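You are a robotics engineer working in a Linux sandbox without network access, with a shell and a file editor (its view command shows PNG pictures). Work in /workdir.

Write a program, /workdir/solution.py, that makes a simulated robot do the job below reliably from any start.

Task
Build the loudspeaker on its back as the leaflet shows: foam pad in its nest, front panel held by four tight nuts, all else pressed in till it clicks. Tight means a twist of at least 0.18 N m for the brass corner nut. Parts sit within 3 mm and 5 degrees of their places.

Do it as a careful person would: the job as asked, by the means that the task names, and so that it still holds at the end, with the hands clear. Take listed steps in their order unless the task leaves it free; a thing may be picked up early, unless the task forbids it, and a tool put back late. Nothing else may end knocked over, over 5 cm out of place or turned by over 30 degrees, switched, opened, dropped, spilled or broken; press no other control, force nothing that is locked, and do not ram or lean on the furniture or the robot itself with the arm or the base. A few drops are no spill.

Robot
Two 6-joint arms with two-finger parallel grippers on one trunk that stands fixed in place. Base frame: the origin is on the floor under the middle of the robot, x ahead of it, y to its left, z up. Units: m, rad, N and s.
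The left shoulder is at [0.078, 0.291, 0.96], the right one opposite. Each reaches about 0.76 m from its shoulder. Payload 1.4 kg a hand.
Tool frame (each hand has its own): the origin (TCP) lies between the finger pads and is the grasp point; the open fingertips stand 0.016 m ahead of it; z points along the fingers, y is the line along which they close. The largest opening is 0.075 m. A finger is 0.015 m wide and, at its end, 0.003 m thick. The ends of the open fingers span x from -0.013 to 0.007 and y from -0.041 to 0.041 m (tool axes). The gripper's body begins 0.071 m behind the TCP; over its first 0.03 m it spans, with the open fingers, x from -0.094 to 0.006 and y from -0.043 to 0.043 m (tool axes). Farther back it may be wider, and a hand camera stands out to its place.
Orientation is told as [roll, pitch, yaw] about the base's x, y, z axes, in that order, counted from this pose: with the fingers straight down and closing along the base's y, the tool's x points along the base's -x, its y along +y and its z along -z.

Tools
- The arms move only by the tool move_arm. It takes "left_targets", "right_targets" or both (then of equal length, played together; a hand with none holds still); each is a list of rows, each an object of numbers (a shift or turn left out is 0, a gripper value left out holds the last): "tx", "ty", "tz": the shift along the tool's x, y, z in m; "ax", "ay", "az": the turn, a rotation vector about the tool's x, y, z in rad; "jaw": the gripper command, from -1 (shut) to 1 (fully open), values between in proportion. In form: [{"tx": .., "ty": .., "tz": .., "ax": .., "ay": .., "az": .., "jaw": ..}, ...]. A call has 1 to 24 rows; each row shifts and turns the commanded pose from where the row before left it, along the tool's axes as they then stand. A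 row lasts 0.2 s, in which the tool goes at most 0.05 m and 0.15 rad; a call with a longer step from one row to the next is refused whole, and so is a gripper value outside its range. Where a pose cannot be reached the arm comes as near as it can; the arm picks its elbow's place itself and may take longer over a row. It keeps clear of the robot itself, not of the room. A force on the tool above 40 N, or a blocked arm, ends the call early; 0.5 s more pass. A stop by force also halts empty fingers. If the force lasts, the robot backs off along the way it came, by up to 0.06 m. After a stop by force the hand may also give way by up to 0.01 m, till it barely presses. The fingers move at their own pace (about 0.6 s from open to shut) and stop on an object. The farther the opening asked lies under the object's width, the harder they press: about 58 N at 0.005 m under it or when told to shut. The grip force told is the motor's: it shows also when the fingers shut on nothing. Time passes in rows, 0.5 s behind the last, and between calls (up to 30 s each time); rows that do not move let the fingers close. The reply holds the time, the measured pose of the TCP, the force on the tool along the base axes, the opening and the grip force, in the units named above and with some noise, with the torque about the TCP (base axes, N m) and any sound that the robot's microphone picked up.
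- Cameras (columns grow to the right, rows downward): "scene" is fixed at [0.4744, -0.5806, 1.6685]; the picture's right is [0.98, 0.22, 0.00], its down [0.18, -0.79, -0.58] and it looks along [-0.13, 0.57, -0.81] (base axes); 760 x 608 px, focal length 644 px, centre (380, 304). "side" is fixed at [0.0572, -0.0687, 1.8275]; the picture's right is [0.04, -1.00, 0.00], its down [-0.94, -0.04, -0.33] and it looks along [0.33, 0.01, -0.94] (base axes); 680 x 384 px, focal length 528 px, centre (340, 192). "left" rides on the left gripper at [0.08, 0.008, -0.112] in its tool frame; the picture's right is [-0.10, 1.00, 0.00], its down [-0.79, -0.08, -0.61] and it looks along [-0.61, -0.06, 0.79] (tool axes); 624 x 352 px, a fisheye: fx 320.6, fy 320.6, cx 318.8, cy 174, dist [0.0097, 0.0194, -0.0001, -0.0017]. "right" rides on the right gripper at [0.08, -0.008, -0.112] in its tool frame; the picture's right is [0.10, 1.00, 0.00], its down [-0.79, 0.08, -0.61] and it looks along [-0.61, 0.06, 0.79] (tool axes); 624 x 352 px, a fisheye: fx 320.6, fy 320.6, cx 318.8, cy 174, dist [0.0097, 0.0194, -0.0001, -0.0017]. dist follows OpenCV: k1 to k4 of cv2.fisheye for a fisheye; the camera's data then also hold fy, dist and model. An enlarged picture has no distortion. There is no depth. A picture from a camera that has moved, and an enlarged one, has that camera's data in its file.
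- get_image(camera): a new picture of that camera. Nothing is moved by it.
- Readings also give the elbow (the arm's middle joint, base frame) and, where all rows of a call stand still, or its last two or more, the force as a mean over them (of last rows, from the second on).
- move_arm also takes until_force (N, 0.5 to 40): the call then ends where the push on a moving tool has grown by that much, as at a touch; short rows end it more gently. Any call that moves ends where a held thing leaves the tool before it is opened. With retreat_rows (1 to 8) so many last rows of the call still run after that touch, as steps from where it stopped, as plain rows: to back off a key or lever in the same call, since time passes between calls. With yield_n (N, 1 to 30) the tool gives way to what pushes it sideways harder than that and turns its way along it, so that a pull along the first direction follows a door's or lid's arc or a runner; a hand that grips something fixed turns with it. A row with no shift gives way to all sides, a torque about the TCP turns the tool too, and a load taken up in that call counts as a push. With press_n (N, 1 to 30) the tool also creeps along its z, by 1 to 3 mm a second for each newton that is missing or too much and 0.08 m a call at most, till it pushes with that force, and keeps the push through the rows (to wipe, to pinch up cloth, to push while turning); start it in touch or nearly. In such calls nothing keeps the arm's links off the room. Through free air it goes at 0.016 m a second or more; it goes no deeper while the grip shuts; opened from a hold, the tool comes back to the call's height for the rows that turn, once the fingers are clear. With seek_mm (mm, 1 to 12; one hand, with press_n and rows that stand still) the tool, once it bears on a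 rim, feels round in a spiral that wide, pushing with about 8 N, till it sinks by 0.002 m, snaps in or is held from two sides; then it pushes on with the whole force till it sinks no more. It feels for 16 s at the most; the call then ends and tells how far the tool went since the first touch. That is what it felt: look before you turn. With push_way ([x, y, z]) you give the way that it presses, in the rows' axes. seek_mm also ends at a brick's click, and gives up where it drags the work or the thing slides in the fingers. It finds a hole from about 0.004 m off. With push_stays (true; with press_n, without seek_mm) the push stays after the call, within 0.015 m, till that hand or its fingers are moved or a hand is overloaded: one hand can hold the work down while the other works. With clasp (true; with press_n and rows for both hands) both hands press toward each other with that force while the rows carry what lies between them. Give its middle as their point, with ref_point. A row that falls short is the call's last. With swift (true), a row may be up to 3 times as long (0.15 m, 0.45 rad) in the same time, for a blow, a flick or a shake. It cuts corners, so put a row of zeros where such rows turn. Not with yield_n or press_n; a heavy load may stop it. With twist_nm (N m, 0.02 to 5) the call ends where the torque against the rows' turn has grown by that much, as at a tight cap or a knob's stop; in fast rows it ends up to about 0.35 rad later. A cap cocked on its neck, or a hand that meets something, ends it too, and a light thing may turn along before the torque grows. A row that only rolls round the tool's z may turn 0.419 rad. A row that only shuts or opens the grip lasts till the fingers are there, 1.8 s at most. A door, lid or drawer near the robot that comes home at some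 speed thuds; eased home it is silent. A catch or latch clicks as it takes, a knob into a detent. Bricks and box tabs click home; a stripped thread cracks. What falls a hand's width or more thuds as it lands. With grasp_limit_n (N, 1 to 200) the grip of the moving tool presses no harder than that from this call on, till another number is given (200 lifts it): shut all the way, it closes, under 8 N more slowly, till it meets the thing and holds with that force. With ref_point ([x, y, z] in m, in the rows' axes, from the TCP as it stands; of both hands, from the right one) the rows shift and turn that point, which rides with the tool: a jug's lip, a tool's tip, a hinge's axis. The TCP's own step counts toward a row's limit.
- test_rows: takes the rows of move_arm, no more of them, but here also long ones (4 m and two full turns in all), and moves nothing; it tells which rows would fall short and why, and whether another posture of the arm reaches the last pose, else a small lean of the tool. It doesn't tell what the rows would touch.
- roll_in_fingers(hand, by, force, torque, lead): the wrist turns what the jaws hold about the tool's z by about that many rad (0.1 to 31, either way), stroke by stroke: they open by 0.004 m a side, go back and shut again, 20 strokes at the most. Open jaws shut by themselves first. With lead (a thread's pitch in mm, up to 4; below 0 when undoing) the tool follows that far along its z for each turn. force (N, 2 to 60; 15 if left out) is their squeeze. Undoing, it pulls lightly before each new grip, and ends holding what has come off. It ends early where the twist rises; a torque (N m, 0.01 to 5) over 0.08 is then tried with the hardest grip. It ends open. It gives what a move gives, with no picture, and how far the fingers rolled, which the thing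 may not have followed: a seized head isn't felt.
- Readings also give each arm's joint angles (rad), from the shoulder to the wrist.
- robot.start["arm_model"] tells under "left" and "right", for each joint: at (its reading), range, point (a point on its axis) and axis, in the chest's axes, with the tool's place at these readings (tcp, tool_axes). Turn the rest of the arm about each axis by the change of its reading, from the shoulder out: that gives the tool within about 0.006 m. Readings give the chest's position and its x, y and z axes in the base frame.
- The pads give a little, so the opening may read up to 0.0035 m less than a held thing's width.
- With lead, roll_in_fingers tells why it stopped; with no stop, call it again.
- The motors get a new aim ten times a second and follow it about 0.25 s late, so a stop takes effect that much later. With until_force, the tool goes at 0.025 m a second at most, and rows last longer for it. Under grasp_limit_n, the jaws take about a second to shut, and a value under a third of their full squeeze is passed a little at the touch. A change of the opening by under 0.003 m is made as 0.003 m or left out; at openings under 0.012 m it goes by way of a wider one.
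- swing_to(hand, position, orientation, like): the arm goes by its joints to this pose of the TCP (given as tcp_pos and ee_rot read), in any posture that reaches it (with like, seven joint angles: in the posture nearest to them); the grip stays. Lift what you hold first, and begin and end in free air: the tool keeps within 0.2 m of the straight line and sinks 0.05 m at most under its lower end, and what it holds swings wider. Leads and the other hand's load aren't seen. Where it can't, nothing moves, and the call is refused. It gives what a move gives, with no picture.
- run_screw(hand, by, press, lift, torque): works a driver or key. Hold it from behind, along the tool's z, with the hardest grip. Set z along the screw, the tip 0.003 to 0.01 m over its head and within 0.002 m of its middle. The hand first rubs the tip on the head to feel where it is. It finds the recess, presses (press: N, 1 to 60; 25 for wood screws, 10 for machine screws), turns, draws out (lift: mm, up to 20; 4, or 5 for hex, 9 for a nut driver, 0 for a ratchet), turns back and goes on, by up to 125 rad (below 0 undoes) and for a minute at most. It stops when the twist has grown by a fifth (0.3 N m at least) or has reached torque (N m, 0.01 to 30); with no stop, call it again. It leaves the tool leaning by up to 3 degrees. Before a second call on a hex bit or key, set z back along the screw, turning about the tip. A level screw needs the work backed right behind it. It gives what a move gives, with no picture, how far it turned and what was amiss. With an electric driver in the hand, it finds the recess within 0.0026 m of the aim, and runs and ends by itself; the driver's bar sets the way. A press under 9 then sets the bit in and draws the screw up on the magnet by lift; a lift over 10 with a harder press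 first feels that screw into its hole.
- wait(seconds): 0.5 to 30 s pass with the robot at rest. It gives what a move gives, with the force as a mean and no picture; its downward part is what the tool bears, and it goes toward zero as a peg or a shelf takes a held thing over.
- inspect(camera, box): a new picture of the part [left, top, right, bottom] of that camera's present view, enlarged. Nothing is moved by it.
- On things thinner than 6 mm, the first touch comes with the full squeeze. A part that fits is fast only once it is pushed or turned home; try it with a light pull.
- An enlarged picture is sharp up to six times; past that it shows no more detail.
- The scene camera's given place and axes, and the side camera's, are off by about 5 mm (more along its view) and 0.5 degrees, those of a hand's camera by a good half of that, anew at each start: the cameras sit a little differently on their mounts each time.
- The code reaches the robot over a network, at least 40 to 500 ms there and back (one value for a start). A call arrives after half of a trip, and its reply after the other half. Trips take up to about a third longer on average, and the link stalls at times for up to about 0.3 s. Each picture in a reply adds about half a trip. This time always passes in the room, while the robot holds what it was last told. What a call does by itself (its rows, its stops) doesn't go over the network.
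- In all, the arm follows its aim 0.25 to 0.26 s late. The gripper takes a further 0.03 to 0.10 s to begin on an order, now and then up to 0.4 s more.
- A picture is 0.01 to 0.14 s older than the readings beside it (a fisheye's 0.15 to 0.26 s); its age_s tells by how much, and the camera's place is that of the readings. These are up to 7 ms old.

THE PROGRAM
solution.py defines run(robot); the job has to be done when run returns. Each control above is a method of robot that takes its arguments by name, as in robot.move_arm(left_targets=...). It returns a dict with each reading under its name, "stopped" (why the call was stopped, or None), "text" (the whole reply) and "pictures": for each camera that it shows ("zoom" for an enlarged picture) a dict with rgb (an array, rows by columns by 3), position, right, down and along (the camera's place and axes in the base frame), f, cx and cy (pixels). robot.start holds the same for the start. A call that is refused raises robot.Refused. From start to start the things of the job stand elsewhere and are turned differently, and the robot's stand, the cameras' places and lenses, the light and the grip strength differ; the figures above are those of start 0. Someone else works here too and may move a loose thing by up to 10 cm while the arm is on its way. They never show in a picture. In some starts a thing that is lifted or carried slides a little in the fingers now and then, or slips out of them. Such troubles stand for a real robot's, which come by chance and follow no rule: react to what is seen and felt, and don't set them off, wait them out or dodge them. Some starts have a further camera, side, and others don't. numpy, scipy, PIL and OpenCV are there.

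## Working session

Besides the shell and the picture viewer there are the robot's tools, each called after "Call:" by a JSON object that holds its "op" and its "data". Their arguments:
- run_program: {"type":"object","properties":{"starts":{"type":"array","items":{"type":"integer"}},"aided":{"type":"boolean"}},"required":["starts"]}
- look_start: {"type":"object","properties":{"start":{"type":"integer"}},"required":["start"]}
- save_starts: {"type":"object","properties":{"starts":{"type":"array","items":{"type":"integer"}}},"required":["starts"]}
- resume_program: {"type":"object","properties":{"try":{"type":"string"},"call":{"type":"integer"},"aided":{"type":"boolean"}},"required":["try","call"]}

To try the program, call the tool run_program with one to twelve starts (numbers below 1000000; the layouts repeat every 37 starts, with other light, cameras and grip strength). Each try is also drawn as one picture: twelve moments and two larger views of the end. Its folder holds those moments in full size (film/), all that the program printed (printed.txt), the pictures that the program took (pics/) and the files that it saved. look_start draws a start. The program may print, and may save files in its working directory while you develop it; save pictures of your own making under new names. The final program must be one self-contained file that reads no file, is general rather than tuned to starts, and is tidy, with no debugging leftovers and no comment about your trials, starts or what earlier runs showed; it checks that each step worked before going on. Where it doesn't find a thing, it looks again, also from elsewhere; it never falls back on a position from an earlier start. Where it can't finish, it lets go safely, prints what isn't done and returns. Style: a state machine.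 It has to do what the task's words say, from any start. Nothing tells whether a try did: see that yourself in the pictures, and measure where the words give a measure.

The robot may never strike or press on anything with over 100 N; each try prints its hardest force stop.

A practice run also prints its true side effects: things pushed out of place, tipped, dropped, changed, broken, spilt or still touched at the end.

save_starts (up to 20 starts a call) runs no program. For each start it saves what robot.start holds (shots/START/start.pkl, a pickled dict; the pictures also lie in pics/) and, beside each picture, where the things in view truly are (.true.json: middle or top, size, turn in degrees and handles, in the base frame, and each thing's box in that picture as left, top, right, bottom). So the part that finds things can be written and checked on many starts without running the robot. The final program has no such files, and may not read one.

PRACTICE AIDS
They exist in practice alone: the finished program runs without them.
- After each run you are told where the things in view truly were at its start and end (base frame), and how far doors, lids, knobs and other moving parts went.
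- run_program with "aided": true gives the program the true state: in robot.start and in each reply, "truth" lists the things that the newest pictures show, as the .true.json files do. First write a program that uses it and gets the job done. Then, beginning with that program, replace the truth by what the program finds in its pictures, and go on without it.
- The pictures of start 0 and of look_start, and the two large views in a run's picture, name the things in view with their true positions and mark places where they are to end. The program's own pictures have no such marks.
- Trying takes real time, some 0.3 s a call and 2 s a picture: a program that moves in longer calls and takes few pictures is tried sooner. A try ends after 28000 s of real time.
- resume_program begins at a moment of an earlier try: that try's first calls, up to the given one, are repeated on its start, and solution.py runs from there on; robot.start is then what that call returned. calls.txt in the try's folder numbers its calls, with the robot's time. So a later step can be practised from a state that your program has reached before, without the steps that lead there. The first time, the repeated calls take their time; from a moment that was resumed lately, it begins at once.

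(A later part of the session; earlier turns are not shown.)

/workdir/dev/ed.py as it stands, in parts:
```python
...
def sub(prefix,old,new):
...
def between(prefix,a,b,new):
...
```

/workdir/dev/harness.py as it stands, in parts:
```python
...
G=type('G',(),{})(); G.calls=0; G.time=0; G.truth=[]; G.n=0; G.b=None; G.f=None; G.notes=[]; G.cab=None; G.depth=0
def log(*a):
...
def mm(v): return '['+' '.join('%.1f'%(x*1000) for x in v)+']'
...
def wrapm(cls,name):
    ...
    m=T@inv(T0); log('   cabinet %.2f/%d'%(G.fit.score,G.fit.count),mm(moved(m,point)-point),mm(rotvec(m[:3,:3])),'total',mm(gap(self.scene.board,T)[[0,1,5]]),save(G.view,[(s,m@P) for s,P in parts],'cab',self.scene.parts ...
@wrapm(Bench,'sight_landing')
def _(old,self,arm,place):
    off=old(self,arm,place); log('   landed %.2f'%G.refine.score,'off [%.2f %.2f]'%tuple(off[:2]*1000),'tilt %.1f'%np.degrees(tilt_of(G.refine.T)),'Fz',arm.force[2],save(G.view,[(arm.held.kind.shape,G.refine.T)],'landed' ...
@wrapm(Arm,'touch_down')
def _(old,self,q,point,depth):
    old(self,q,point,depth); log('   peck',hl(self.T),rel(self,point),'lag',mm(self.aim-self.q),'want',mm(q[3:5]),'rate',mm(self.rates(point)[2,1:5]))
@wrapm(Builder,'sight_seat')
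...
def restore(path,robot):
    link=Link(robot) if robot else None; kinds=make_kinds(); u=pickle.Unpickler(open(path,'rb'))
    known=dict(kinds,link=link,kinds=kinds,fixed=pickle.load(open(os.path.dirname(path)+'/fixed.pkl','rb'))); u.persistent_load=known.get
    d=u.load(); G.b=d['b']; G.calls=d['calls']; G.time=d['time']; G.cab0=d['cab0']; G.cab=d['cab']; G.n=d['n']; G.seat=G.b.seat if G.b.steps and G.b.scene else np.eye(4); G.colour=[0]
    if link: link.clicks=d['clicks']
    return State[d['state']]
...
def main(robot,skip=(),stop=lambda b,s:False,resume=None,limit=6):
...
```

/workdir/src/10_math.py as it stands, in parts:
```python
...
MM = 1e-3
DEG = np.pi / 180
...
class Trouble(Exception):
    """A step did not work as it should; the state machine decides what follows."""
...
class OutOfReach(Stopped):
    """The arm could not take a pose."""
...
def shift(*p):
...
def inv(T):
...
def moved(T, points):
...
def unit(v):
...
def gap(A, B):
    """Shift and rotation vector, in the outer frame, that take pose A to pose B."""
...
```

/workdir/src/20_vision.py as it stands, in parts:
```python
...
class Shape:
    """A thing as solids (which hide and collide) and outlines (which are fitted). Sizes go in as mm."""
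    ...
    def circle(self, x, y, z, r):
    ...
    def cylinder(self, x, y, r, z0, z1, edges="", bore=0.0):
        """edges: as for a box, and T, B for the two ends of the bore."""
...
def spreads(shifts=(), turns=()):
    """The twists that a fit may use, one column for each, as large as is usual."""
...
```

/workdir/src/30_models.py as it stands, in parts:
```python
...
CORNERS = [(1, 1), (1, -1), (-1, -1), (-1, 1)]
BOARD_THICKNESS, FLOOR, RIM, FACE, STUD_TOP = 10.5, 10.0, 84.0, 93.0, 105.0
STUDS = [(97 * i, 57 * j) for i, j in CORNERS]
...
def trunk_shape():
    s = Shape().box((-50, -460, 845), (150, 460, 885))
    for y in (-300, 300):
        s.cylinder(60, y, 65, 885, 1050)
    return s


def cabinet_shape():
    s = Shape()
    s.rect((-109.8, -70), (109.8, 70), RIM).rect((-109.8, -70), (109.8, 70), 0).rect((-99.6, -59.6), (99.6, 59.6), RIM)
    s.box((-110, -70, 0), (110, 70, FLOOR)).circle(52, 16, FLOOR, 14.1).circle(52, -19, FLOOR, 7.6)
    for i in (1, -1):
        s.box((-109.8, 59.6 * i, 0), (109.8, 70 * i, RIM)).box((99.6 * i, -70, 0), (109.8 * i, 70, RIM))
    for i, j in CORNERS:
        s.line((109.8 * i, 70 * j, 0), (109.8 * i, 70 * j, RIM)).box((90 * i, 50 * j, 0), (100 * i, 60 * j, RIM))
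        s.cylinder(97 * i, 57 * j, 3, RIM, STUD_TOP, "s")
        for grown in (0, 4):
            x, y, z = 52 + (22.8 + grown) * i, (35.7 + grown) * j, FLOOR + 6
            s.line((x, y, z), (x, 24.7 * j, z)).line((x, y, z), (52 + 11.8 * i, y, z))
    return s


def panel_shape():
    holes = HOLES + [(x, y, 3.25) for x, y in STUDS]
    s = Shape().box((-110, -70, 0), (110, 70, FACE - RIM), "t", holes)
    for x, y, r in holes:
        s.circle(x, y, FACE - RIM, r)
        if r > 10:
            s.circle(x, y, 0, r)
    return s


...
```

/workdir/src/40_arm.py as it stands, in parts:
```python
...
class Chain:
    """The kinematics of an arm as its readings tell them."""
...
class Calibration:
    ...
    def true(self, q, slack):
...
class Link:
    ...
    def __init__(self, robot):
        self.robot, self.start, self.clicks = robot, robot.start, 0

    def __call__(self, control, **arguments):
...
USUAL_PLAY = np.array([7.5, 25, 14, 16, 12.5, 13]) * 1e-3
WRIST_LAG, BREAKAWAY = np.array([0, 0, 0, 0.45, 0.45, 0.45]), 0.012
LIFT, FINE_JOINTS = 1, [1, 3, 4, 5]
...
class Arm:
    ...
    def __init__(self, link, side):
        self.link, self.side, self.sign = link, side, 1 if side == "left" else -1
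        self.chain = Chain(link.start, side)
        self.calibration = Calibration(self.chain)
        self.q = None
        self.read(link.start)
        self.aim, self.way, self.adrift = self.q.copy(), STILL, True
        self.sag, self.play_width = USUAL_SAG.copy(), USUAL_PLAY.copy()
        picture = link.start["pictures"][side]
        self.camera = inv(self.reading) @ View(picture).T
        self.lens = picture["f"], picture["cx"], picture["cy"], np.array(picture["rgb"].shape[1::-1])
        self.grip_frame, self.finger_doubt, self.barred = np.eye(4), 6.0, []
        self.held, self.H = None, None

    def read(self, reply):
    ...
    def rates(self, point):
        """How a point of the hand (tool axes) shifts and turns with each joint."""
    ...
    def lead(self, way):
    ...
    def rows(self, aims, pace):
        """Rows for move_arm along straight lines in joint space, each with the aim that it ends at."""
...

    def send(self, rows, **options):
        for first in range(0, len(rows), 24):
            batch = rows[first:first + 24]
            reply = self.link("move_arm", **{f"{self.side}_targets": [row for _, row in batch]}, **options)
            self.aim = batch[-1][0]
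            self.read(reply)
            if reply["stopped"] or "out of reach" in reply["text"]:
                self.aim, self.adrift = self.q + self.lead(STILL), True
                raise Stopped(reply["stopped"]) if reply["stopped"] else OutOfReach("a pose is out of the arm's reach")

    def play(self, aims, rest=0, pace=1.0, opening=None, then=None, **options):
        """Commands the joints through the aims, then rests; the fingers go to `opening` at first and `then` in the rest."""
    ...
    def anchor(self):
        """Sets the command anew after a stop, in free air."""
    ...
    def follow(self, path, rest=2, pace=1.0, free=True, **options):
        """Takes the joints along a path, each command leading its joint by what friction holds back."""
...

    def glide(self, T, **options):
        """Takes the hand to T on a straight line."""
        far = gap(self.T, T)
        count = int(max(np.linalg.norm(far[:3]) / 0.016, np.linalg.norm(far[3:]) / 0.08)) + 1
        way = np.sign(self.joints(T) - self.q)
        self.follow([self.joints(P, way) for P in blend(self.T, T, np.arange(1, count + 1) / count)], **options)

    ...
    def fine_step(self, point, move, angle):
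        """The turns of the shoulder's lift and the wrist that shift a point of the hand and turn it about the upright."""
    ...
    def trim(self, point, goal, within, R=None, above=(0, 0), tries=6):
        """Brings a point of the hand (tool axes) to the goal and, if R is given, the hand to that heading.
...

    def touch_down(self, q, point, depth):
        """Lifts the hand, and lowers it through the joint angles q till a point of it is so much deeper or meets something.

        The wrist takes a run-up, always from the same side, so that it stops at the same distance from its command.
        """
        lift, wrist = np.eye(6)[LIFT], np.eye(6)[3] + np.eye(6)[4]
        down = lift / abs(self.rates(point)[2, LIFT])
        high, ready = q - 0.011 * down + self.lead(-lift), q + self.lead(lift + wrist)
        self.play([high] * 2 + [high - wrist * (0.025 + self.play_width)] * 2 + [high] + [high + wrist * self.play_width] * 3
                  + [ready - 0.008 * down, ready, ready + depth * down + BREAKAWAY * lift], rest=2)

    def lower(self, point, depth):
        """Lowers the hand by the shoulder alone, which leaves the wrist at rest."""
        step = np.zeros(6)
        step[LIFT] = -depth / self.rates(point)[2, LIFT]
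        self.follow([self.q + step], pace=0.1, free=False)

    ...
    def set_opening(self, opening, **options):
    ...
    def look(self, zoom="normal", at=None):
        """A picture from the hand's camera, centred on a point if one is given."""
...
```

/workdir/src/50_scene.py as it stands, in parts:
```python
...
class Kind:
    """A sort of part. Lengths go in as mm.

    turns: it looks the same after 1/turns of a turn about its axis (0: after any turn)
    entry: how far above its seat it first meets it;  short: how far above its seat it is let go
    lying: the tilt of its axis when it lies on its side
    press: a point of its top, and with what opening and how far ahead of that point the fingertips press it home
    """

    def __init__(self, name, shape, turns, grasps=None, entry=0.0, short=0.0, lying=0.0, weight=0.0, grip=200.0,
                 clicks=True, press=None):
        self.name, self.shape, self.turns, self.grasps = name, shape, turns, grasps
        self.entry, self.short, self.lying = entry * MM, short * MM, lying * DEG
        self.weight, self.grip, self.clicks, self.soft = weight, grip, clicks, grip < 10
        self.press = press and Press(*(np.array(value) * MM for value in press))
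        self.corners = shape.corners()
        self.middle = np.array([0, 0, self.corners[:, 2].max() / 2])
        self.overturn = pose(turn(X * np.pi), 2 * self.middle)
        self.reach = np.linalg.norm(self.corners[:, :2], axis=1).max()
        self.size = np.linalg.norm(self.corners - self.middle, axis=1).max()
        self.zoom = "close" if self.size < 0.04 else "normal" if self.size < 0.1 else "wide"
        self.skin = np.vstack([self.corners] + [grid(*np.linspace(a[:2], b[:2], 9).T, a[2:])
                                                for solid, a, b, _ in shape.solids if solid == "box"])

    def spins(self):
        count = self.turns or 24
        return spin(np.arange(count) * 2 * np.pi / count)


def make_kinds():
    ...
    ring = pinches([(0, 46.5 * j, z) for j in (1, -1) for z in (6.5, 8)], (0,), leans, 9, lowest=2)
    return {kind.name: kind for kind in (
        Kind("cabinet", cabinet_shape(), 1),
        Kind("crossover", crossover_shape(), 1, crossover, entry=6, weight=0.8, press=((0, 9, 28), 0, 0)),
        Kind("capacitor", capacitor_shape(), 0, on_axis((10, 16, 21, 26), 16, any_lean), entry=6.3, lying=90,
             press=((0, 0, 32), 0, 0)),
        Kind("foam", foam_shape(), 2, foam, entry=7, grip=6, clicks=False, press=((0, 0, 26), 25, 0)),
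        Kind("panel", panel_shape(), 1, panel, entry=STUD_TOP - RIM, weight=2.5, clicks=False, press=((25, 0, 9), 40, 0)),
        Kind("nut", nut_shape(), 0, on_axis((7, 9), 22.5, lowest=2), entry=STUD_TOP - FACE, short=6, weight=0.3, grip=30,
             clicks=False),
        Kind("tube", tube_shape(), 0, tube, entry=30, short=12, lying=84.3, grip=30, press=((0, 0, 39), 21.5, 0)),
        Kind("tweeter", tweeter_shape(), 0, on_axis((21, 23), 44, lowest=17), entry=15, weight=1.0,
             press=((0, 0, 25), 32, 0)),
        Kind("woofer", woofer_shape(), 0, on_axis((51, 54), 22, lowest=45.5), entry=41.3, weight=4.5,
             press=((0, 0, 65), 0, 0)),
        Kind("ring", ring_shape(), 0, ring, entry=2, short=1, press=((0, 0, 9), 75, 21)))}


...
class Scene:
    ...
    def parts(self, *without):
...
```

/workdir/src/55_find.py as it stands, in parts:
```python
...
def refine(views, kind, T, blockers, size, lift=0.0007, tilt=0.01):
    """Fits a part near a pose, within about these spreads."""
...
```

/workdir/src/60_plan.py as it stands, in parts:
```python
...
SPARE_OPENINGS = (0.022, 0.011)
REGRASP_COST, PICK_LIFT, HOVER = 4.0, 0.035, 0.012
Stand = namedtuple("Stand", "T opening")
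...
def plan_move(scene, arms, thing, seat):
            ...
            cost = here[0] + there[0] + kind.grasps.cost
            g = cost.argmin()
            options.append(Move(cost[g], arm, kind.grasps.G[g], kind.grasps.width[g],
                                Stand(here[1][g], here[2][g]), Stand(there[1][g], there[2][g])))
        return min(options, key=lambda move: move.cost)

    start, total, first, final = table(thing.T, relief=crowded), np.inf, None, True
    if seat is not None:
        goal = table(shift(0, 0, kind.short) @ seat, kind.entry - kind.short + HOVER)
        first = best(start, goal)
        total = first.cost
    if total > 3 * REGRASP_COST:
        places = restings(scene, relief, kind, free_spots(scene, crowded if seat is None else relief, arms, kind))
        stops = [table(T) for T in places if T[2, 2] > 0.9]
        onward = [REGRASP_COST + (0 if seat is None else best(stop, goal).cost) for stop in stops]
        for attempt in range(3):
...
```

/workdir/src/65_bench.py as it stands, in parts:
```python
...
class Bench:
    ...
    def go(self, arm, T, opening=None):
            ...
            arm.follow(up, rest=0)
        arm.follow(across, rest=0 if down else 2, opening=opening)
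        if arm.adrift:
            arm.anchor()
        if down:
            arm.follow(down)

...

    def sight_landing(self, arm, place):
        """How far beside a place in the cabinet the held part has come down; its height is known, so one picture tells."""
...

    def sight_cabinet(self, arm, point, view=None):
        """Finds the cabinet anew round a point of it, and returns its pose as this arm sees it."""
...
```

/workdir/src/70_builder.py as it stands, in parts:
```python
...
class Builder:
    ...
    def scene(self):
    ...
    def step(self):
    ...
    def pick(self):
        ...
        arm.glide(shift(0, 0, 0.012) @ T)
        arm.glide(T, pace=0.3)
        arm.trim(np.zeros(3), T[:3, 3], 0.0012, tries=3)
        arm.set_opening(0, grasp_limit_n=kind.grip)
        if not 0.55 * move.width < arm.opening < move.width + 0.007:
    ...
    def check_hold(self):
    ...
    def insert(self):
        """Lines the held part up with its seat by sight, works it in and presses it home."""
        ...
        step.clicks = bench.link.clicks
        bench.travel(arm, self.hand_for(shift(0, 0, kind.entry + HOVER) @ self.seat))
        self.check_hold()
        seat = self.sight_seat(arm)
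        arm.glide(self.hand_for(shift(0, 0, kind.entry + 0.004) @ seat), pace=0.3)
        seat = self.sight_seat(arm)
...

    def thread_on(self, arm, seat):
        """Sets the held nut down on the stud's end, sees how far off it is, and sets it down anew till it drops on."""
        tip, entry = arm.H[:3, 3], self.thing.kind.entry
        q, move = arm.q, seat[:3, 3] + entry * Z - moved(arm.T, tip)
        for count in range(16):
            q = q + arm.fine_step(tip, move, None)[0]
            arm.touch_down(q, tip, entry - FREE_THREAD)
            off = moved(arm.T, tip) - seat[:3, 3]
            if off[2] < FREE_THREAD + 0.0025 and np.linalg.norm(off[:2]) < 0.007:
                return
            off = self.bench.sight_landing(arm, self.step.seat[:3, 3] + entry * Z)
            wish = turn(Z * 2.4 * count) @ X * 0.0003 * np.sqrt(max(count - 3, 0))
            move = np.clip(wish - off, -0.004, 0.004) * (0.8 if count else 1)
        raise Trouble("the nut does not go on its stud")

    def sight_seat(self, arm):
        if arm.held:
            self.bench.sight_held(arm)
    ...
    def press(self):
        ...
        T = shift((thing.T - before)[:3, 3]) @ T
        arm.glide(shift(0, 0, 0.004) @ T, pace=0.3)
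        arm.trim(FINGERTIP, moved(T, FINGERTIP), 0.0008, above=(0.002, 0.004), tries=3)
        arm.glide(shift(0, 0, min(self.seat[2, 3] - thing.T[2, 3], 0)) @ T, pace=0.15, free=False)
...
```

View /workdir/view/m.png

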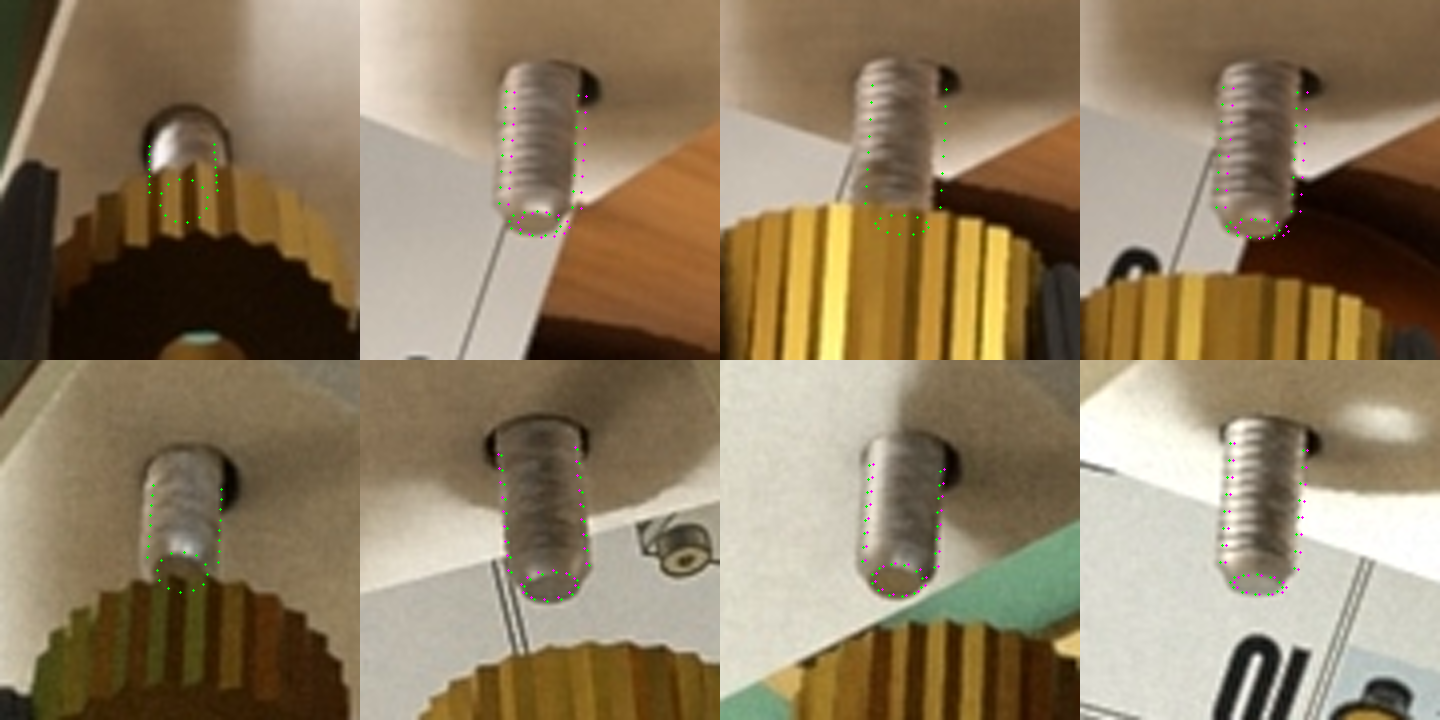

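```bash
cd /workdir/dev && cat ed.py; sed -n 1,30p ../src/10_math.py; cat > e60.py <<'E'
from ed import *
sub('30','BOARD_THICKNESS, FLOOR, RIM, FACE, STUD_TOP = 10.5, 10.0, 84.0, 93.0, 105.0','BOARD_THICKNESS, FLOOR, RIM, FACE, STUD_TOP = 10.5, 10.0, 84.0, 93.0, 104.4')
sub('30','s.cylinder(97 * i, 57 * j, 3, RIM, STUD_TOP, "s")','s.cylinder(97 * i, 57 * j, 2.8, RIM, STUD_TOP, "s")')
sub('30','''def panel_shape():
    holes = HOLES + [(x, y, 3.25) for x, y in STUDS]''','''def stud_shape():
    """The end of a stud that stands out of the panel."""
    return Shape().cylinder(0, 0, 2.8, 0, STUD_TOP - FACE - 0.9, "s").circle(0, 0, STUD_TOP - FACE, 1.9)


def panel_shape():
    holes = HOLES + [(x, y, 3.5) for x, y in STUDS]''')
sub('40','''        self.robot, self.start, self.clicks = robot, robot.start, 0
''','''        self.robot, self.start, self.clicks, self.arms = robot, robot.start, 0, []
''')
sub('40','''        self.chain = Chain(link.start, side)
''','''        link.arms.append(self)
        self.chain = Chain(link.start, side)
''')
sub('40','''                self.aim, self.adrift = self.q + self.lead(STILL), True
''','''                for arm in self.link.arms:
                    arm.read(reply)
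                    arm.aim, arm.adrift = arm.q + arm.lead(STILL), True
''')
sub('40','''    def send(self, rows, **options):
''','''    def send(self, rows, **options):
        """Plays the rows. A stop sets the commands of both arms back to where they are."""
''')
between('40','    def touch_down(self','    def lower(self','''    def touch_down(self, q, point):
        """Lifts the hand, and lowers it till it bears lightly on what a point of it meets at about the joint angles q.

        The wrist takes a run-up, always from the same side, so that it stops at the same distance from its command.
        """
        lift, wrist = np.eye(6)[LIFT], np.eye(6)[3] + np.eye(6)[4]
        down = lift / abs(self.rates(point)[2, LIFT])
        high, ready = q - 0.011 * down + self.lead(-lift), q + self.lead(lift + wrist)
        firm = ready + lift * (q + BREAKAWAY - ready)
        self.play([high] * 2 + [high - wrist * (0.025 + self.play_width)] * 2 + [high] + [high + wrist * self.play_width] * 3
                  + [ready - 0.008 * down, ready, firm], rest=2)

''')
sub('40','np.array([0, 0, 0, 0.45, 0.45, 0.45]), 0.012','np.array([0, 0, 0, 0.45, 0.45, 0.45]), 0.04')
sub('40','''    def glide(self, T, **options):''','''    def arrive(self, T):
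        """Takes the hand slowly down to T, and makes sure that nothing has held it up."""
        self.glide(T, pace=0.3)
        miss = gap(self.T, T)
        if np.linalg.norm(miss[:3]) > 0.009 or np.linalg.norm(miss[3:]) > 0.07:
            raise OutOfReach("something is in the hand's way")

    def glide(self, T, **options):''')
sub('65','''        arm.follow(across, rest=0 if down else 2, opening=opening)
        if arm.adrift:
            arm.anchor()
''','''        if arm.adrift:
            arm.anchor()
        arm.follow(across, rest=0 if down else 2, opening=opening)
''')
between('65','    def sight_landing(self','    def sight_cabinet(self','''    def sight_stud(self, arm, seat):
        """The seat of a nut, moved to where its stud stands in the panel's wider hole."""
        view = arm.look("normal", at=moved(self.scene.cabinet.T, seat[:3, 3]))
        T = self.sight_cabinet(arm, moved(self.scene.cabinet.T, seat[:3, 3]), view)
        found = fit([view], [(stud_shape(), T @ seat)], moved(T, seat[:3, 3]), spreads(np.eye(3)[:2] * 0.0007), [arm.held.part])
        return inv(T) @ found.move @ T @ seat if found.score > 0.35 else seat

    def sight_landing(self, arm, place):
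        """How far from a place in the cabinet the held part has come down.

        One picture tells the height roughly and, if the part has come down at the place's height, the rest exactly.
        """
        thing, point = arm.held, moved(self.scene.cabinet.T, place)
        thing.T, view = arm.T @ arm.H, arm.look("normal", at=point)
        point, sight = moved(self.sight_cabinet(arm, point, view), place), thing.middle - view.eye
        height = thing.T[2, 3] - point[2]
        T = shift(-sight * height / sight[2]) @ thing.T
        found = refine([view], thing.kind, T, self.scene.parts(thing), 0.001, 1e-5, 0.02)
        return np.r_[((found.T if found.score > 0.2 else T)[:3, 3] - point)[:2], height]

''')
sub('50','''    entry: how far above its seat it first meets it;  short: how far above its seat it is let go
''','''    entry: how far above its seat it first meets it;  short: how far above its seat it is let go
    hover: from how much higher than its entry it is lined up
''')
sub('50','''                 clicks=True, press=None):''','''                 clicks=True, press=None, hover=12):''')
sub('50','self.entry, self.short, self.lying = entry * MM, short * MM, lying * DEG','self.entry, self.short, self.hover, self.lying = entry * MM, short * MM, hover * MM, lying * DEG')
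sub('50','''grip=30,
             clicks=False),''','''grip=30,
             clicks=False, hover=30),''')
sub('60','REGRASP_COST, PICK_LIFT, HOVER = 4.0, 0.035, 0.012','REGRASP_COST, PICK_LIFT = 4.0, 0.035')
sub('60','kind.entry - kind.short + HOVER','kind.entry - kind.short + kind.hover')
sub('70','''kind.entry + HOVER) @ self.seat))
        self.check_hold()
        seat = self.sight_seat(arm)
''','''kind.entry + kind.hover) @ self.seat))
        self.check_hold()
        seat = self.sight_seat(arm)
        if kind.name == "nut":
            step.seat = bench.sight_stud(arm, step.seat)
''')
between('70','    def thread_on(self','    def sight_seat(self','''    def thread_on(self, arm, seat):
        """Sets the held nut down on the stud's end, sees how far off it is, and sets it down anew till it drops on."""
        tip, entry = arm.H[:3, 3], self.thing.kind.entry
        q, move, sight = arm.q, seat[:3, 3] + entry * Z - moved(arm.T, tip), seat[:3, 3] - moved(arm.T, arm.eye)
        doubts = 0.0003 * np.array([unit(np.cross(Z, sight)), unit(sight * [1, 1, 0]) / unit(sight)[2]])
        for count in range(20):
            q = q + arm.fine_step(tip, move, None)[0]
            arm.touch_down(q, tip)
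            off = self.bench.sight_landing(arm, self.step.seat[:3, 3] + entry * Z)
            if off[2] < (FREE_THREAD - entry) / 2 and np.linalg.norm((moved(arm.T, tip) - seat[:3, 3])[:2]) < 0.007:
                return
            wish = np.sqrt(max(count - 2, 0) / 2) * np.array([np.cos(2.4 * count), np.sin(2.4 * count)]) @ doubts
            move = (wish - off) * [1, 1, 0]
            move = unit(move) * (min(0.7 * np.linalg.norm(move), 0.002) if count else min(np.linalg.norm(move), 0.004))
        raise Trouble("the nut does not go on its stud")

''')
sub('70','''        arm.glide(T, pace=0.3)
        arm.trim(np.zeros(3), T[:3, 3], 0.0012, tries=3)
        arm.set_opening(0, grasp_limit_n=kind.grip)''','''        arm.arrive(T)
        arm.trim(np.zeros(3), T[:3, 3], 0.0012, tries=3)
        arm.set_opening(0, grasp_limit_n=kind.grip)''')
sub('70','''        arm.glide(T, pace=0.3)
        arm.trim(np.zeros(3), T[:3, 3], 0.0012, tries=3)
        arm.set_opening(0, grasp_limit_n=200)''','''        arm.arrive(T)
        arm.trim(np.zeros(3), T[:3, 3], 0.0012, tries=3)
        arm.set_opening(0, grasp_limit_n=200)''')
sub('70','''        arm.glide(shift(0, 0, 0.004) @ T, pace=0.3)
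        arm.trim(FINGERTIP''','''        arm.arrive(shift(0, 0, 0.004) @ T)
        arm.trim(FINGERTIP''')
sub('30','box((-50, -460, 845), (150, 460, 885))','box((-50, -460, 845), (170, 460, 885))')
s=open('harness.py').read()
s=s.replace('''def _(old,self,q,point,depth):
    old(self,q,point,depth); log('   peck\'''','''def _(old,self,q,point):
    old(self,q,point); log('   peck\'''').replace(""",'want',mm(q[3:5]),'rate',mm(self.rates(point)[2,1:5]))""",")")
s=s.replace("'off [%.2f %.2f]'%tuple(off[:2]*1000)","'off [%.2f %.2f %.1f]'%tuple(off*1000)")
s=s.replace('''@wrapm(Bench,'sight_landing')''','''@wrapm(Bench,'sight_stud')
def _(old,self,arm,seat):
    r=old(self,arm,seat); log('   stud %.2f/%d'%(G.fit.score,G.fit.count),mm((r-seat)[:3,3])); return r
@wrapm(Bench,'sight_landing')''')
s=s.replace("    if link: link.clicks=d['clicks']","    if link: link.clicks=d['clicks']; link.arms=G.b.bench.arms")
open('harness.py','w').write(s)
E
python3 e60.py; grep -n HOVER ../src/* ; python3 names.py | grep -v "unused local"; cat > ../solution.py <<'E'
import sys,os; sys.path.insert(0,'/workdir/dev')
import harness
from harness import *
def run(robot):
    inner=('crossover','capacitor','foam'); top=('tube','tweeter','woofer')
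    harness.main(robot,skip=inner+top+('ring',),limit=5,stop=lambda b,s:G.time>1300)
E
```

```text
import glob
def sub(prefix,old,new):
    f=glob.glob('/workdir/src/%s*.py'%prefix)[0] if prefix[0].isdigit() else prefix; s=open(f).read()
    assert s.count(old)==1,(f,s.count(old),old[:60]); open(f,'w').write(s.replace(old,new))
def between(prefix,a,b,new):
    f=glob.glob('/workdir/src/%s*.py'%prefix)[0] if prefix[0].isdigit() else prefix; s=open(f).read()
    assert s.count(a)==1,(f,s.count(a),a); i=s.index(a); j=s.index(b,i+1) if b else len(s); open(f,'w').write(s[:i]+new+s[j:])
"""Builds the loudspeaker of the leaflet with two arms and their hand cameras."""
from collections import namedtuple
from contextlib import suppress
from copy import copy
from enum import Enum
from functools import cached_property

import cv2
import numpy as np
from scipy.ndimage import gaussian_filter1d, maximum_filter1d
from scipy.spatial.transform import Rotation

MM = 1e-3
DEG = np.pi / 180
X, Y, Z = np.eye(3)
FINGERS_DOWN = np.diag([-1.0, 1.0, -1.0])
RNG = np.random.default_rng(0)


class Trouble(Exception):
    """A step did not work as it should; the state machine decides what follows."""


class Lost(Trouble):
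    """A part is not where it was thought to be."""


class NoWay(Trouble):
    """No hand can take a part to its place."""

unused: ['run']
unused methods: ['survey', 'choose', 'search', 'plan', 'check', 'screw', 'tighten', 'recover', 'finish']
long lines: [925]
```

```bash
cd /workdir && python3 - <<'E'
import json,glob
for s in range(20):
    f=glob.glob(f'shots/{s}/pics/*scene.true.json')[0]; d=json.load(open(f)); d=d if isinstance(d,list) else d.get('things',d)
    c=[t for t in d if 'cabinet' in t['name']][0]; print(s,[round(x*1000) for x in c['centre'][:2]],'side' if glob.glob(f'shots/{s}/pics/*side.png') else '',end=' | ')
E
```

```text
0 [476, 44] side | 1 [476, -6] side | 2 [476, 44] side | 3 [376, -6] side | 4 [326, 44] side | 5 [426, 44] side | 6 [476, -6] side | 7 [426, -106] side | 8 [426, 94] side | 9 [476, 44] side | 10 [476, -56] side | 11 [526, 44] side | 12 [526, 44] side | 13 [426, -6] side | 14 [376, 44] side | 15 [376, -6] side | 16 [426, 44] side | 17 [476, -6] side | 18 [426, -6] side | 19 [376, -106] side | 
```

Call:
{"op": "run_program", "data": {"starts": [0,2,10,11,13,14], "aided": true}}

```text
start 0: the program ran to its end; ended at 1252 s after 503 calls; force stops 2, the hardest at 66 N; side effects: none; picture: runs/037_start0/film.png
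truly, at the start (base frame, m): yellow foam pad middle [0.551, 0.369, 0.784], turned -90.0 degrees; cream front panel middle [0.476, 0.222, 0.789], turned -90.0 degrees; green crossover board middle [0.337, 0.389, 0.785], turned -90.0 degrees; blue capacitor middle [0.326, 0.311, 0.779], turned 12.0 degrees; brass corner nut middle [0.371, -0.086, 0.776], turned -90.0 degrees; brass corner nut middle [0.344, -0.112, 0.776], turned -170.0 degrees; brass corner nut middle [0.371, -0.202, 0.776], turned -90.0 degrees; brass corner nut middle [0.371, -0.26, 0.776], turned -90.0 degrees; woofer middle [0.556, -0.116, 0.803], turned -90.0 degrees; silver trim ring middle [0.556, -0.256, 0.775], turned -90.0 degrees; tweeter middle [0.375, -0.319, 0.786], turned -124.0 degrees; grey port tube middle [0.424, -0.206, 0.785], turned -145.0 degrees; grey port tube middle [0.431, -0.047, 0.785], turned 86.0 degrees; speaker cabinet middle [0.476, 0.044, 0.823], turned -90.0 degrees; speaker work board middle [0.476, 0.044, 0.773], turned -90.0 degrees
truly, at the end (base frame, m): yellow foam pad middle [0.551, 0.369, 0.784], turned -90.0 degrees; cream front panel middle [0.424, 0.01, 0.86], turned -93.0 degrees; green crossover board middle [0.337, 0.389, 0.785], turned -90.0 degrees; blue capacitor middle [0.328, 0.31, 0.779], turned -32.0 degrees; brass corner nut middle [0.324, -0.042, 0.87], turned 50.0 degrees; brass corner nut middle [0.524, 0.062, 0.87], turned -131.0 degrees; brass corner nut middle [0.33, 0.072, 0.87], turned 85.0 degrees; brass corner nut middle [0.518, -0.052, 0.874], turned -174.0 degrees; woofer middle [0.556, -0.116, 0.803], turned -90.0 degrees; silver trim ring middle [0.556, -0.256, 0.775], turned -90.0 degrees; tweeter middle [0.375, -0.319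, 0.786], turned -124.0 degrees; grey port tube middle [0.422, -0.202, 0.784], turned 136.0 degrees; grey port tube middle [0.416, -0.132, 0.784], turned 174.0 degrees
truly, parts that move: lighter trigger slides from 0 (shut) to 3 (open) mm: -0 at the start, -0 to -0 on the way, -0 at the end
left: ['nut', 'tube', 'tube', 'tweeter', 'woofer', 'ring'] t 1252 cpu 49 mem 186 nut:SCREW:Stopped nut:SCREW:Stopped nut:TIGHTEN:Trouble nut:SCREW:Trouble nut:SCREW:Trouble nut:SCREW:Trouble

start 2: the program ran to its end; ended at 1309 s after 561 calls; force stops 0; side effects: none; picture: runs/037_start2/film.png
truly, at the start (base frame, m): yellow foam pad middle [0.533, 0.358, 0.784], turned 113.0 degrees; cream front panel middle [0.476, 0.222, 0.789], turned -90.0 degrees; green crossover board middle [0.328, 0.375, 0.785], turned 123.0 degrees; blue capacitor middle [0.45, 0.416, 0.779], turned -21.0 degrees; brass corner nut middle [0.371, -0.086, 0.776], turned -90.0 degrees; brass corner nut middle [0.371, -0.144, 0.776], turned -90.0 degrees; brass corner nut middle [0.371, -0.202, 0.776], turned -90.0 degrees; brass corner nut middle [0.371, -0.26, 0.776], turned -90.0 degrees; woofer middle [0.556, -0.116, 0.803], turned -90.0 degrees; silver trim ring middle [0.556, -0.256, 0.775], turned -90.0 degrees; tweeter middle [0.411, -0.111, 0.786], turned -163.0 degrees; grey port tube middle [0.398, -0.329, 0.783], turned -10.0 degrees; grey port tube middle [0.452, -0.324, 0.785], turned -117.0 degrees; speaker cabinet middle [0.476, 0.044, 0.823], turned -90.0 degrees; speaker work board middle [0.476, 0.044, 0.773], turned -90.0 degrees
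truly, at the end (base frame, m): yellow foam pad middle [0.533, 0.358, 0.784], turned 113.0 degrees; cream front panel middle [0.434, 0.06, 0.86], turned -88.0 degrees; green crossover board middle [0.328, 0.375, 0.785], turned 123.0 degrees; blue capacitor middle [0.45, 0.416, 0.779], turned -18.0 degrees; brass corner nut middle [0.34, -0.001, 0.87], turned 80.0 degrees; brass corner nut middle [0.53, 0.121, 0.87], turned -106.0 degrees; brass corner nut middle [0.336, 0.113, 0.87], turned -111.0 degrees; brass corner nut middle [0.371, -0.26, 0.776], turned -90.0 degrees; woofer middle [0.556, -0.116, 0.803], turned -90.0 degrees; silver trim ring middle [0.556, -0.256, 0.775], turned -90.0 degrees; tweeter middle [0.461, -0.123, 0.786], turned -165.0 degrees; grey port tube middle [0.399, -0.329, 0.783], turned -10.0 degrees; grey port tube middle [0.448, -0.321, 0.784], turned 168.0 degrees
truly, parts that move: lighter trigger slides from 0 (shut) to 3 (open) mm: -0 at the start, -0 to -0 on the way, -0 at the end
left: ['nut', 'nut', 'tube', 'tube', 'tweeter', 'woofer', 'ring'] t 1309 cpu 81 mem 239 nut:TIGHTEN:Lost nut:INSERT:Trouble nut:INSERT:Trouble nut:INSERT:Trouble nut:RECOVER:Stopped nut:search nut:search nut:search nut:noway nut:search nut:search nut:noway

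start 10: the program ran to its end; ended at 987 s after 431 calls; force stops 0; side effects: none; picture: runs/037_start10/film.png
truly, at the start (base frame, m): yellow foam pad middle [0.551, 0.269, 0.784], turned -90.0 degrees; cream front panel middle [0.476, 0.122, 0.789], turned -90.0 degrees; green crossover board middle [0.336, 0.301, 0.785], turned 78.0 degrees; blue capacitor middle [0.328, 0.211, 0.779], turned -33.0 degrees; brass corner nut middle [0.371, -0.161, 0.776], turned 164.0 degrees; brass corner nut middle [0.371, -0.244, 0.776], turned -90.0 degrees; brass corner nut middle [0.371, -0.302, 0.776], turned -90.0 degrees; brass corner nut middle [0.371, -0.36, 0.776], turned -90.0 degrees; woofer middle [0.556, -0.216, 0.803], turned -90.0 degrees; silver trim ring middle [0.556, -0.356, 0.775], turned -90.0 degrees; tweeter middle [0.33, -0.005, 0.786], turned -91.0 degrees; grey port tube middle [0.448, -0.271, 0.79], turned -90.0 degrees; grey port tube middle [0.495, -0.448, 0.78], turned -78.0 degrees; speaker cabinet middle [0.476, -0.056, 0.823], turned -90.0 degrees; speaker work board middle [0.476, -0.056, 0.773], turned -90.0 degrees
truly, at the end (base frame, m): yellow foam pad middle [0.551, 0.269, 0.784], turned -90.0 degrees; cream front panel middle [0.441, -0.03, 0.86], turned -86.0 degrees; green crossover board middle [0.336, 0.301, 0.785], turned 78.0 degrees; blue capacitor middle [0.328, 0.211, 0.779], turned -33.0 degrees; brass corner nut middle [0.349, -0.095, 0.87], turned 108.0 degrees; brass corner nut middle [0.534, 0.034, 0.87], turned -14.0 degrees; brass corner nut middle [0.34, 0.019, 0.872], turned -169.0 degrees; brass corner nut middle [0.371, -0.36, 0.776], turned -90.0 degrees; woofer middle [0.556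, -0.216, 0.803], turned -90.0 degrees; silver trim ring middle [0.556, -0.356, 0.775], turned -90.0 degrees; tweeter middle [0.202, -0.001, 0.061], turned -77.0 degrees; grey port tube middle [0.448, -0.271, 0.79], turned -90.0 degrees; grey port tube middle [0.49, -0.45, 0.779], turned -130.0 degrees
truly, parts that move: lighter trigger slides from 0 (shut) to 3 (open) mm: -0 at the start, -0 to -0 on the way, -0 at the end
left: ['nut', 'nut', 'tube', 'tube', 'tweeter', 'woofer', 'ring'] t 987 cpu 51 mem 186 nut:INSERT:Stopped nut:SCREW:Lost nut:INSERT:Trouble nut:INSERT:Trouble nut:INSERT:Trouble nut:INSERT:Trouble

start 11: the program ran to its end; ended at 1117 s after 507 calls; force stops 0; side effects: none; picture: runs/037_start11/film.png
truly, at the start (base frame, m): yellow foam pad middle [0.601, 0.369, 0.784], turned -90.0 degrees; cream front panel middle [0.526, 0.222, 0.789], turned -90.0 degrees; green crossover board middle [0.379, 0.425, 0.785], turned 92.0 degrees; blue capacitor middle [0.376, 0.145, 0.779], turned -79.0 degrees; brass corner nut middle [0.421, -0.086, 0.776], turned -90.0 degrees; brass corner nut middle [0.421, -0.144, 0.776], turned -90.0 degrees; brass corner nut middle [0.421, -0.202, 0.776], turned -90.0 degrees; brass corner nut middle [0.421, -0.26, 0.776], turned -90.0 degrees; woofer middle [0.606, -0.116, 0.803], turned -90.0 degrees; silver trim ring middle [0.606, -0.256, 0.775], turned -90.0 degrees; tweeter middle [0.471, -0.071, 0.786], turned -70.0 degrees; grey port tube middle [0.383, -0.32, 0.784], turned -162.0 degrees; grey port tube middle [0.448, -0.164, 0.784], turned -156.0 degrees; speaker cabinet middle [0.526, 0.044, 0.823], turned -90.0 degrees; speaker work board middle [0.526, 0.044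, 0.773], turned -90.0 degrees
truly, at the end (base frame, m): yellow foam pad middle [0.601, 0.369, 0.784], turned -90.0 degrees; cream front panel middle [0.526, 0.043, 0.86], turned -92.0 degrees; green crossover board middle [0.379, 0.425, 0.785], turned 92.0 degrees; blue capacitor middle [0.377, 0.145, 0.779], turned -79.0 degrees; brass corner nut middle [0.426, -0.011, 0.87], turned -67.0 degrees; brass corner nut middle [0.624, 0.096, 0.87], turned -87.0 degrees; brass corner nut middle [0.431, 0.103, 0.87], turned -99.0 degrees; brass corner nut middle [0.43, -0.253, 0.776], turned -89.0 degrees; woofer middle [0.606, -0.116, 0.803], turned -90.0 degrees; silver trim ring middle [0.606, -0.256, 0.775], turned -90.0 degrees; tweeter middle [0.471, -0.071, 0.786], turned -70.0 degrees; grey port tube middle [0.383, -0.321, 0.784], turned -162.0 degrees; grey port tube middle [0.449, -0.165, 0.784], turned -164.0 degrees
truly, parts that move: lighter trigger slides from 0 (shut) to 3 (open) mm: -0 at the start, -0 to -0 on the way, -0 at the end
left: ['nut', 'tube', 'tube', 'tweeter', 'woofer', 'ring'] t 1117 cpu 58 mem 185 nut:INSERT:Trouble nut:INSERT:Trouble nut:INSERT:Trouble nut:INSERT:Trouble nut:INSERT:Trouble nut:INSERT:Trouble

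start 13: the program ran to its end; ended at 987 s after 427 calls; force stops 0; side effects: none; picture: runs/037_start13/film.png
truly, at the start (base frame, m): yellow foam pad middle [0.501, 0.319, 0.784], turned -90.0 degrees; cream front panel middle [0.426, 0.172, 0.789], turned -90.0 degrees; green crossover board middle [0.277, 0.331, 0.785], turned 135.0 degrees; blue capacitor middle [0.488, 0.368, 0.779], turned 177.0 degrees; brass corner nut middle [0.305, -0.102, 0.776], turned 32.0 degrees; brass corner nut middle [0.321, -0.194, 0.776], turned -90.0 degrees; brass corner nut middle [0.321, -0.252, 0.776], turned -90.0 degrees; brass corner nut middle [0.321, -0.31, 0.776], turned -90.0 degrees; woofer middle [0.506, -0.166, 0.803], turned -90.0 degrees; silver trim ring middle [0.506, -0.306, 0.775], turned -90.0 degrees; tweeter middle [0.282, -0.398, 0.781], turned -27.0 degrees; grey port tube middle [0.508, -0.399, 0.78], turned -90.0 degrees; grey port tube middle [0.418, -0.416, 0.773], turned -129.0 degrees; speaker cabinet middle [0.426, -0.006, 0.823], turned -90.0 degrees; speaker work board middle [0.426, -0.006, 0.773], turned -90.0 degrees; loudspeaker leaflet middle [0.678, -0.1, 0.893], turned -90.0 degrees
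truly, at the end (base frame, m): yellow foam pad middle [0.501, 0.319, 0.784], turned -90.0 degrees; cream front panel middle [0.433, -0.004, 0.86], turned -89.0 degrees; green crossover board middle [0.277, 0.331, 0.785], turned 135.0 degrees; blue capacitor middle [0.488, 0.368, 0.779], turned 177.0 degrees; brass corner nut middle [0.338, -0.064, 0.87], turned 67.0 degrees; brass corner nut middle [0.528, 0.056, 0.872], turned -78.0 degrees; brass corner nut middle [0.321, -0.252, 0.776], turned -90.0 degrees; brass corner nut middle [0.321, -0.31, 0.776], turned -90.0 degrees; woofer middle [0.506, -0.166, 0.803], turned -90.0 degrees; silver trim ring middle [0.506, -0.306, 0.775], turned -90.0 degrees; tweeter middle [0.282, -0.398, 0.781], turned -26.0 degrees; grey port tube middle [0.513, -0.4, 0.779], turned -36.0 degrees; grey port tube middle [0.418, -0.416, 0.773], turned -129.0 degrees; speaker cabinet middle [0.433, -0.004, 0.823], turned -88.0 degrees; loudspeaker leaflet middle [0.678, -0.1, 0.893], turned -90.0 degrees; speaker work board middle [0.426, -0.006, 0.773], turned -90.0 degrees
truly, parts that move: lighter trigger slides from 0 (shut) to 3 (open) mm: -0 at the start, -0 to -0 on the way, -0 at the end
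left: ['nut', 'nut', 'nut', 'tube', 'tube', 'tweeter', 'woofer', 'ring'] t 987 cpu 79 mem 221 nut:search nut:search nut:search nut:search nut:search nut:TIGHTEN:OutOfReach

start 14: the program ran to its end; ended at 1198 s after 485 calls; force stops 0; side effects: none; picture: runs/037_start14/film.png
truly, at the start (base frame, m): yellow foam pad middle [0.427, 0.399, 0.784], turned 29.0 degrees; cream front panel middle [0.376, 0.222, 0.789], turned -90.0 degrees; green crossover board middle [0.233, 0.423, 0.787], turned -98.0 degrees; blue capacitor middle [0.232, 0.245, 0.779], turned -52.0 degrees; brass corner nut middle [0.271, -0.086, 0.776], turned -90.0 degrees; brass corner nut middle [0.238, -0.132, 0.776], turned -42.0 degrees; brass corner nut middle [0.238, -0.183, 0.776], turned -104.0 degrees; brass corner nut middle [0.271, -0.26, 0.776], turned -90.0 degrees; woofer middle [0.456, -0.116, 0.803], turned -90.0 degrees; silver trim ring middle [0.456, -0.256, 0.775], turned -90.0 degrees; tweeter middle [0.276, -0.357, 0.775], turned 105.0 degrees; grey port tube middle [0.368, -0.396, 0.773], turned 92.0 degrees; grey port tube middle [0.337, -0.145, 0.784], turned -90.0 degrees; speaker cabinet middle [0.376, 0.044, 0.823], turned -90.0 degrees; speaker work board middle [0.376, 0.044, 0.773], turned -90.0 degrees; loudspeaker leaflet middle [0.628, -0.05, 0.893], turned -90.0 degrees
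truly, at the end (base frame, m): yellow foam pad middle [0.427, 0.399, 0.784], turned 29.0 degrees; cream front panel middle [0.374, 0.047, 0.86], turned -89.0 degrees; green crossover board middle [0.234, 0.427, 0.785], turned -94.0 degrees; blue capacitor middle [0.232, 0.245, 0.779], turned -52.0 degrees; brass corner nut middle [0.279, -0.011, 0.87], turned 99.0 degrees; brass corner nut middle [0.471, 0.105, 0.87], turned 148.0 degrees; brass corner nut middle [0.277, 0.103, 0.87], turned -146.0 degrees; brass corner nut middle [0.473, -0.009, 0.87], turned -13.0 degrees; woofer middle [0.456, -0.116, 0.803], turned -90.0 degrees; silver trim ring middle [0.456, -0.256, 0.775], turned -90.0 degrees; tweeter middle [0.276, -0.357, 0.775], turned 105.0 degrees; grey port tube middle [0.368, -0.396, 0.773], turned 92.0 degrees; grey port tube middle [0.337, -0.145, 0.784], turned -90.0 degrees; lighter trigger middle [0.515, 0.706, 0.788], slid to -0.0 (shut 0.0, open 0.003); coffee pot middle [0.57, -0.363, 0.805], turned 90.0 degrees; candle lighter middle [0.513, 0.691, 0.772], turned -100.0 degrees
truly, parts that move: lighter trigger slides from 0 (shut) to 3 (open) mm: -0 at the start, -0 to -0 on the way, -0 at the end
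left: [] t 1198 cpu 52 mem 185 nut:INSERT:Stopped nut:INSERT:Stopped
```

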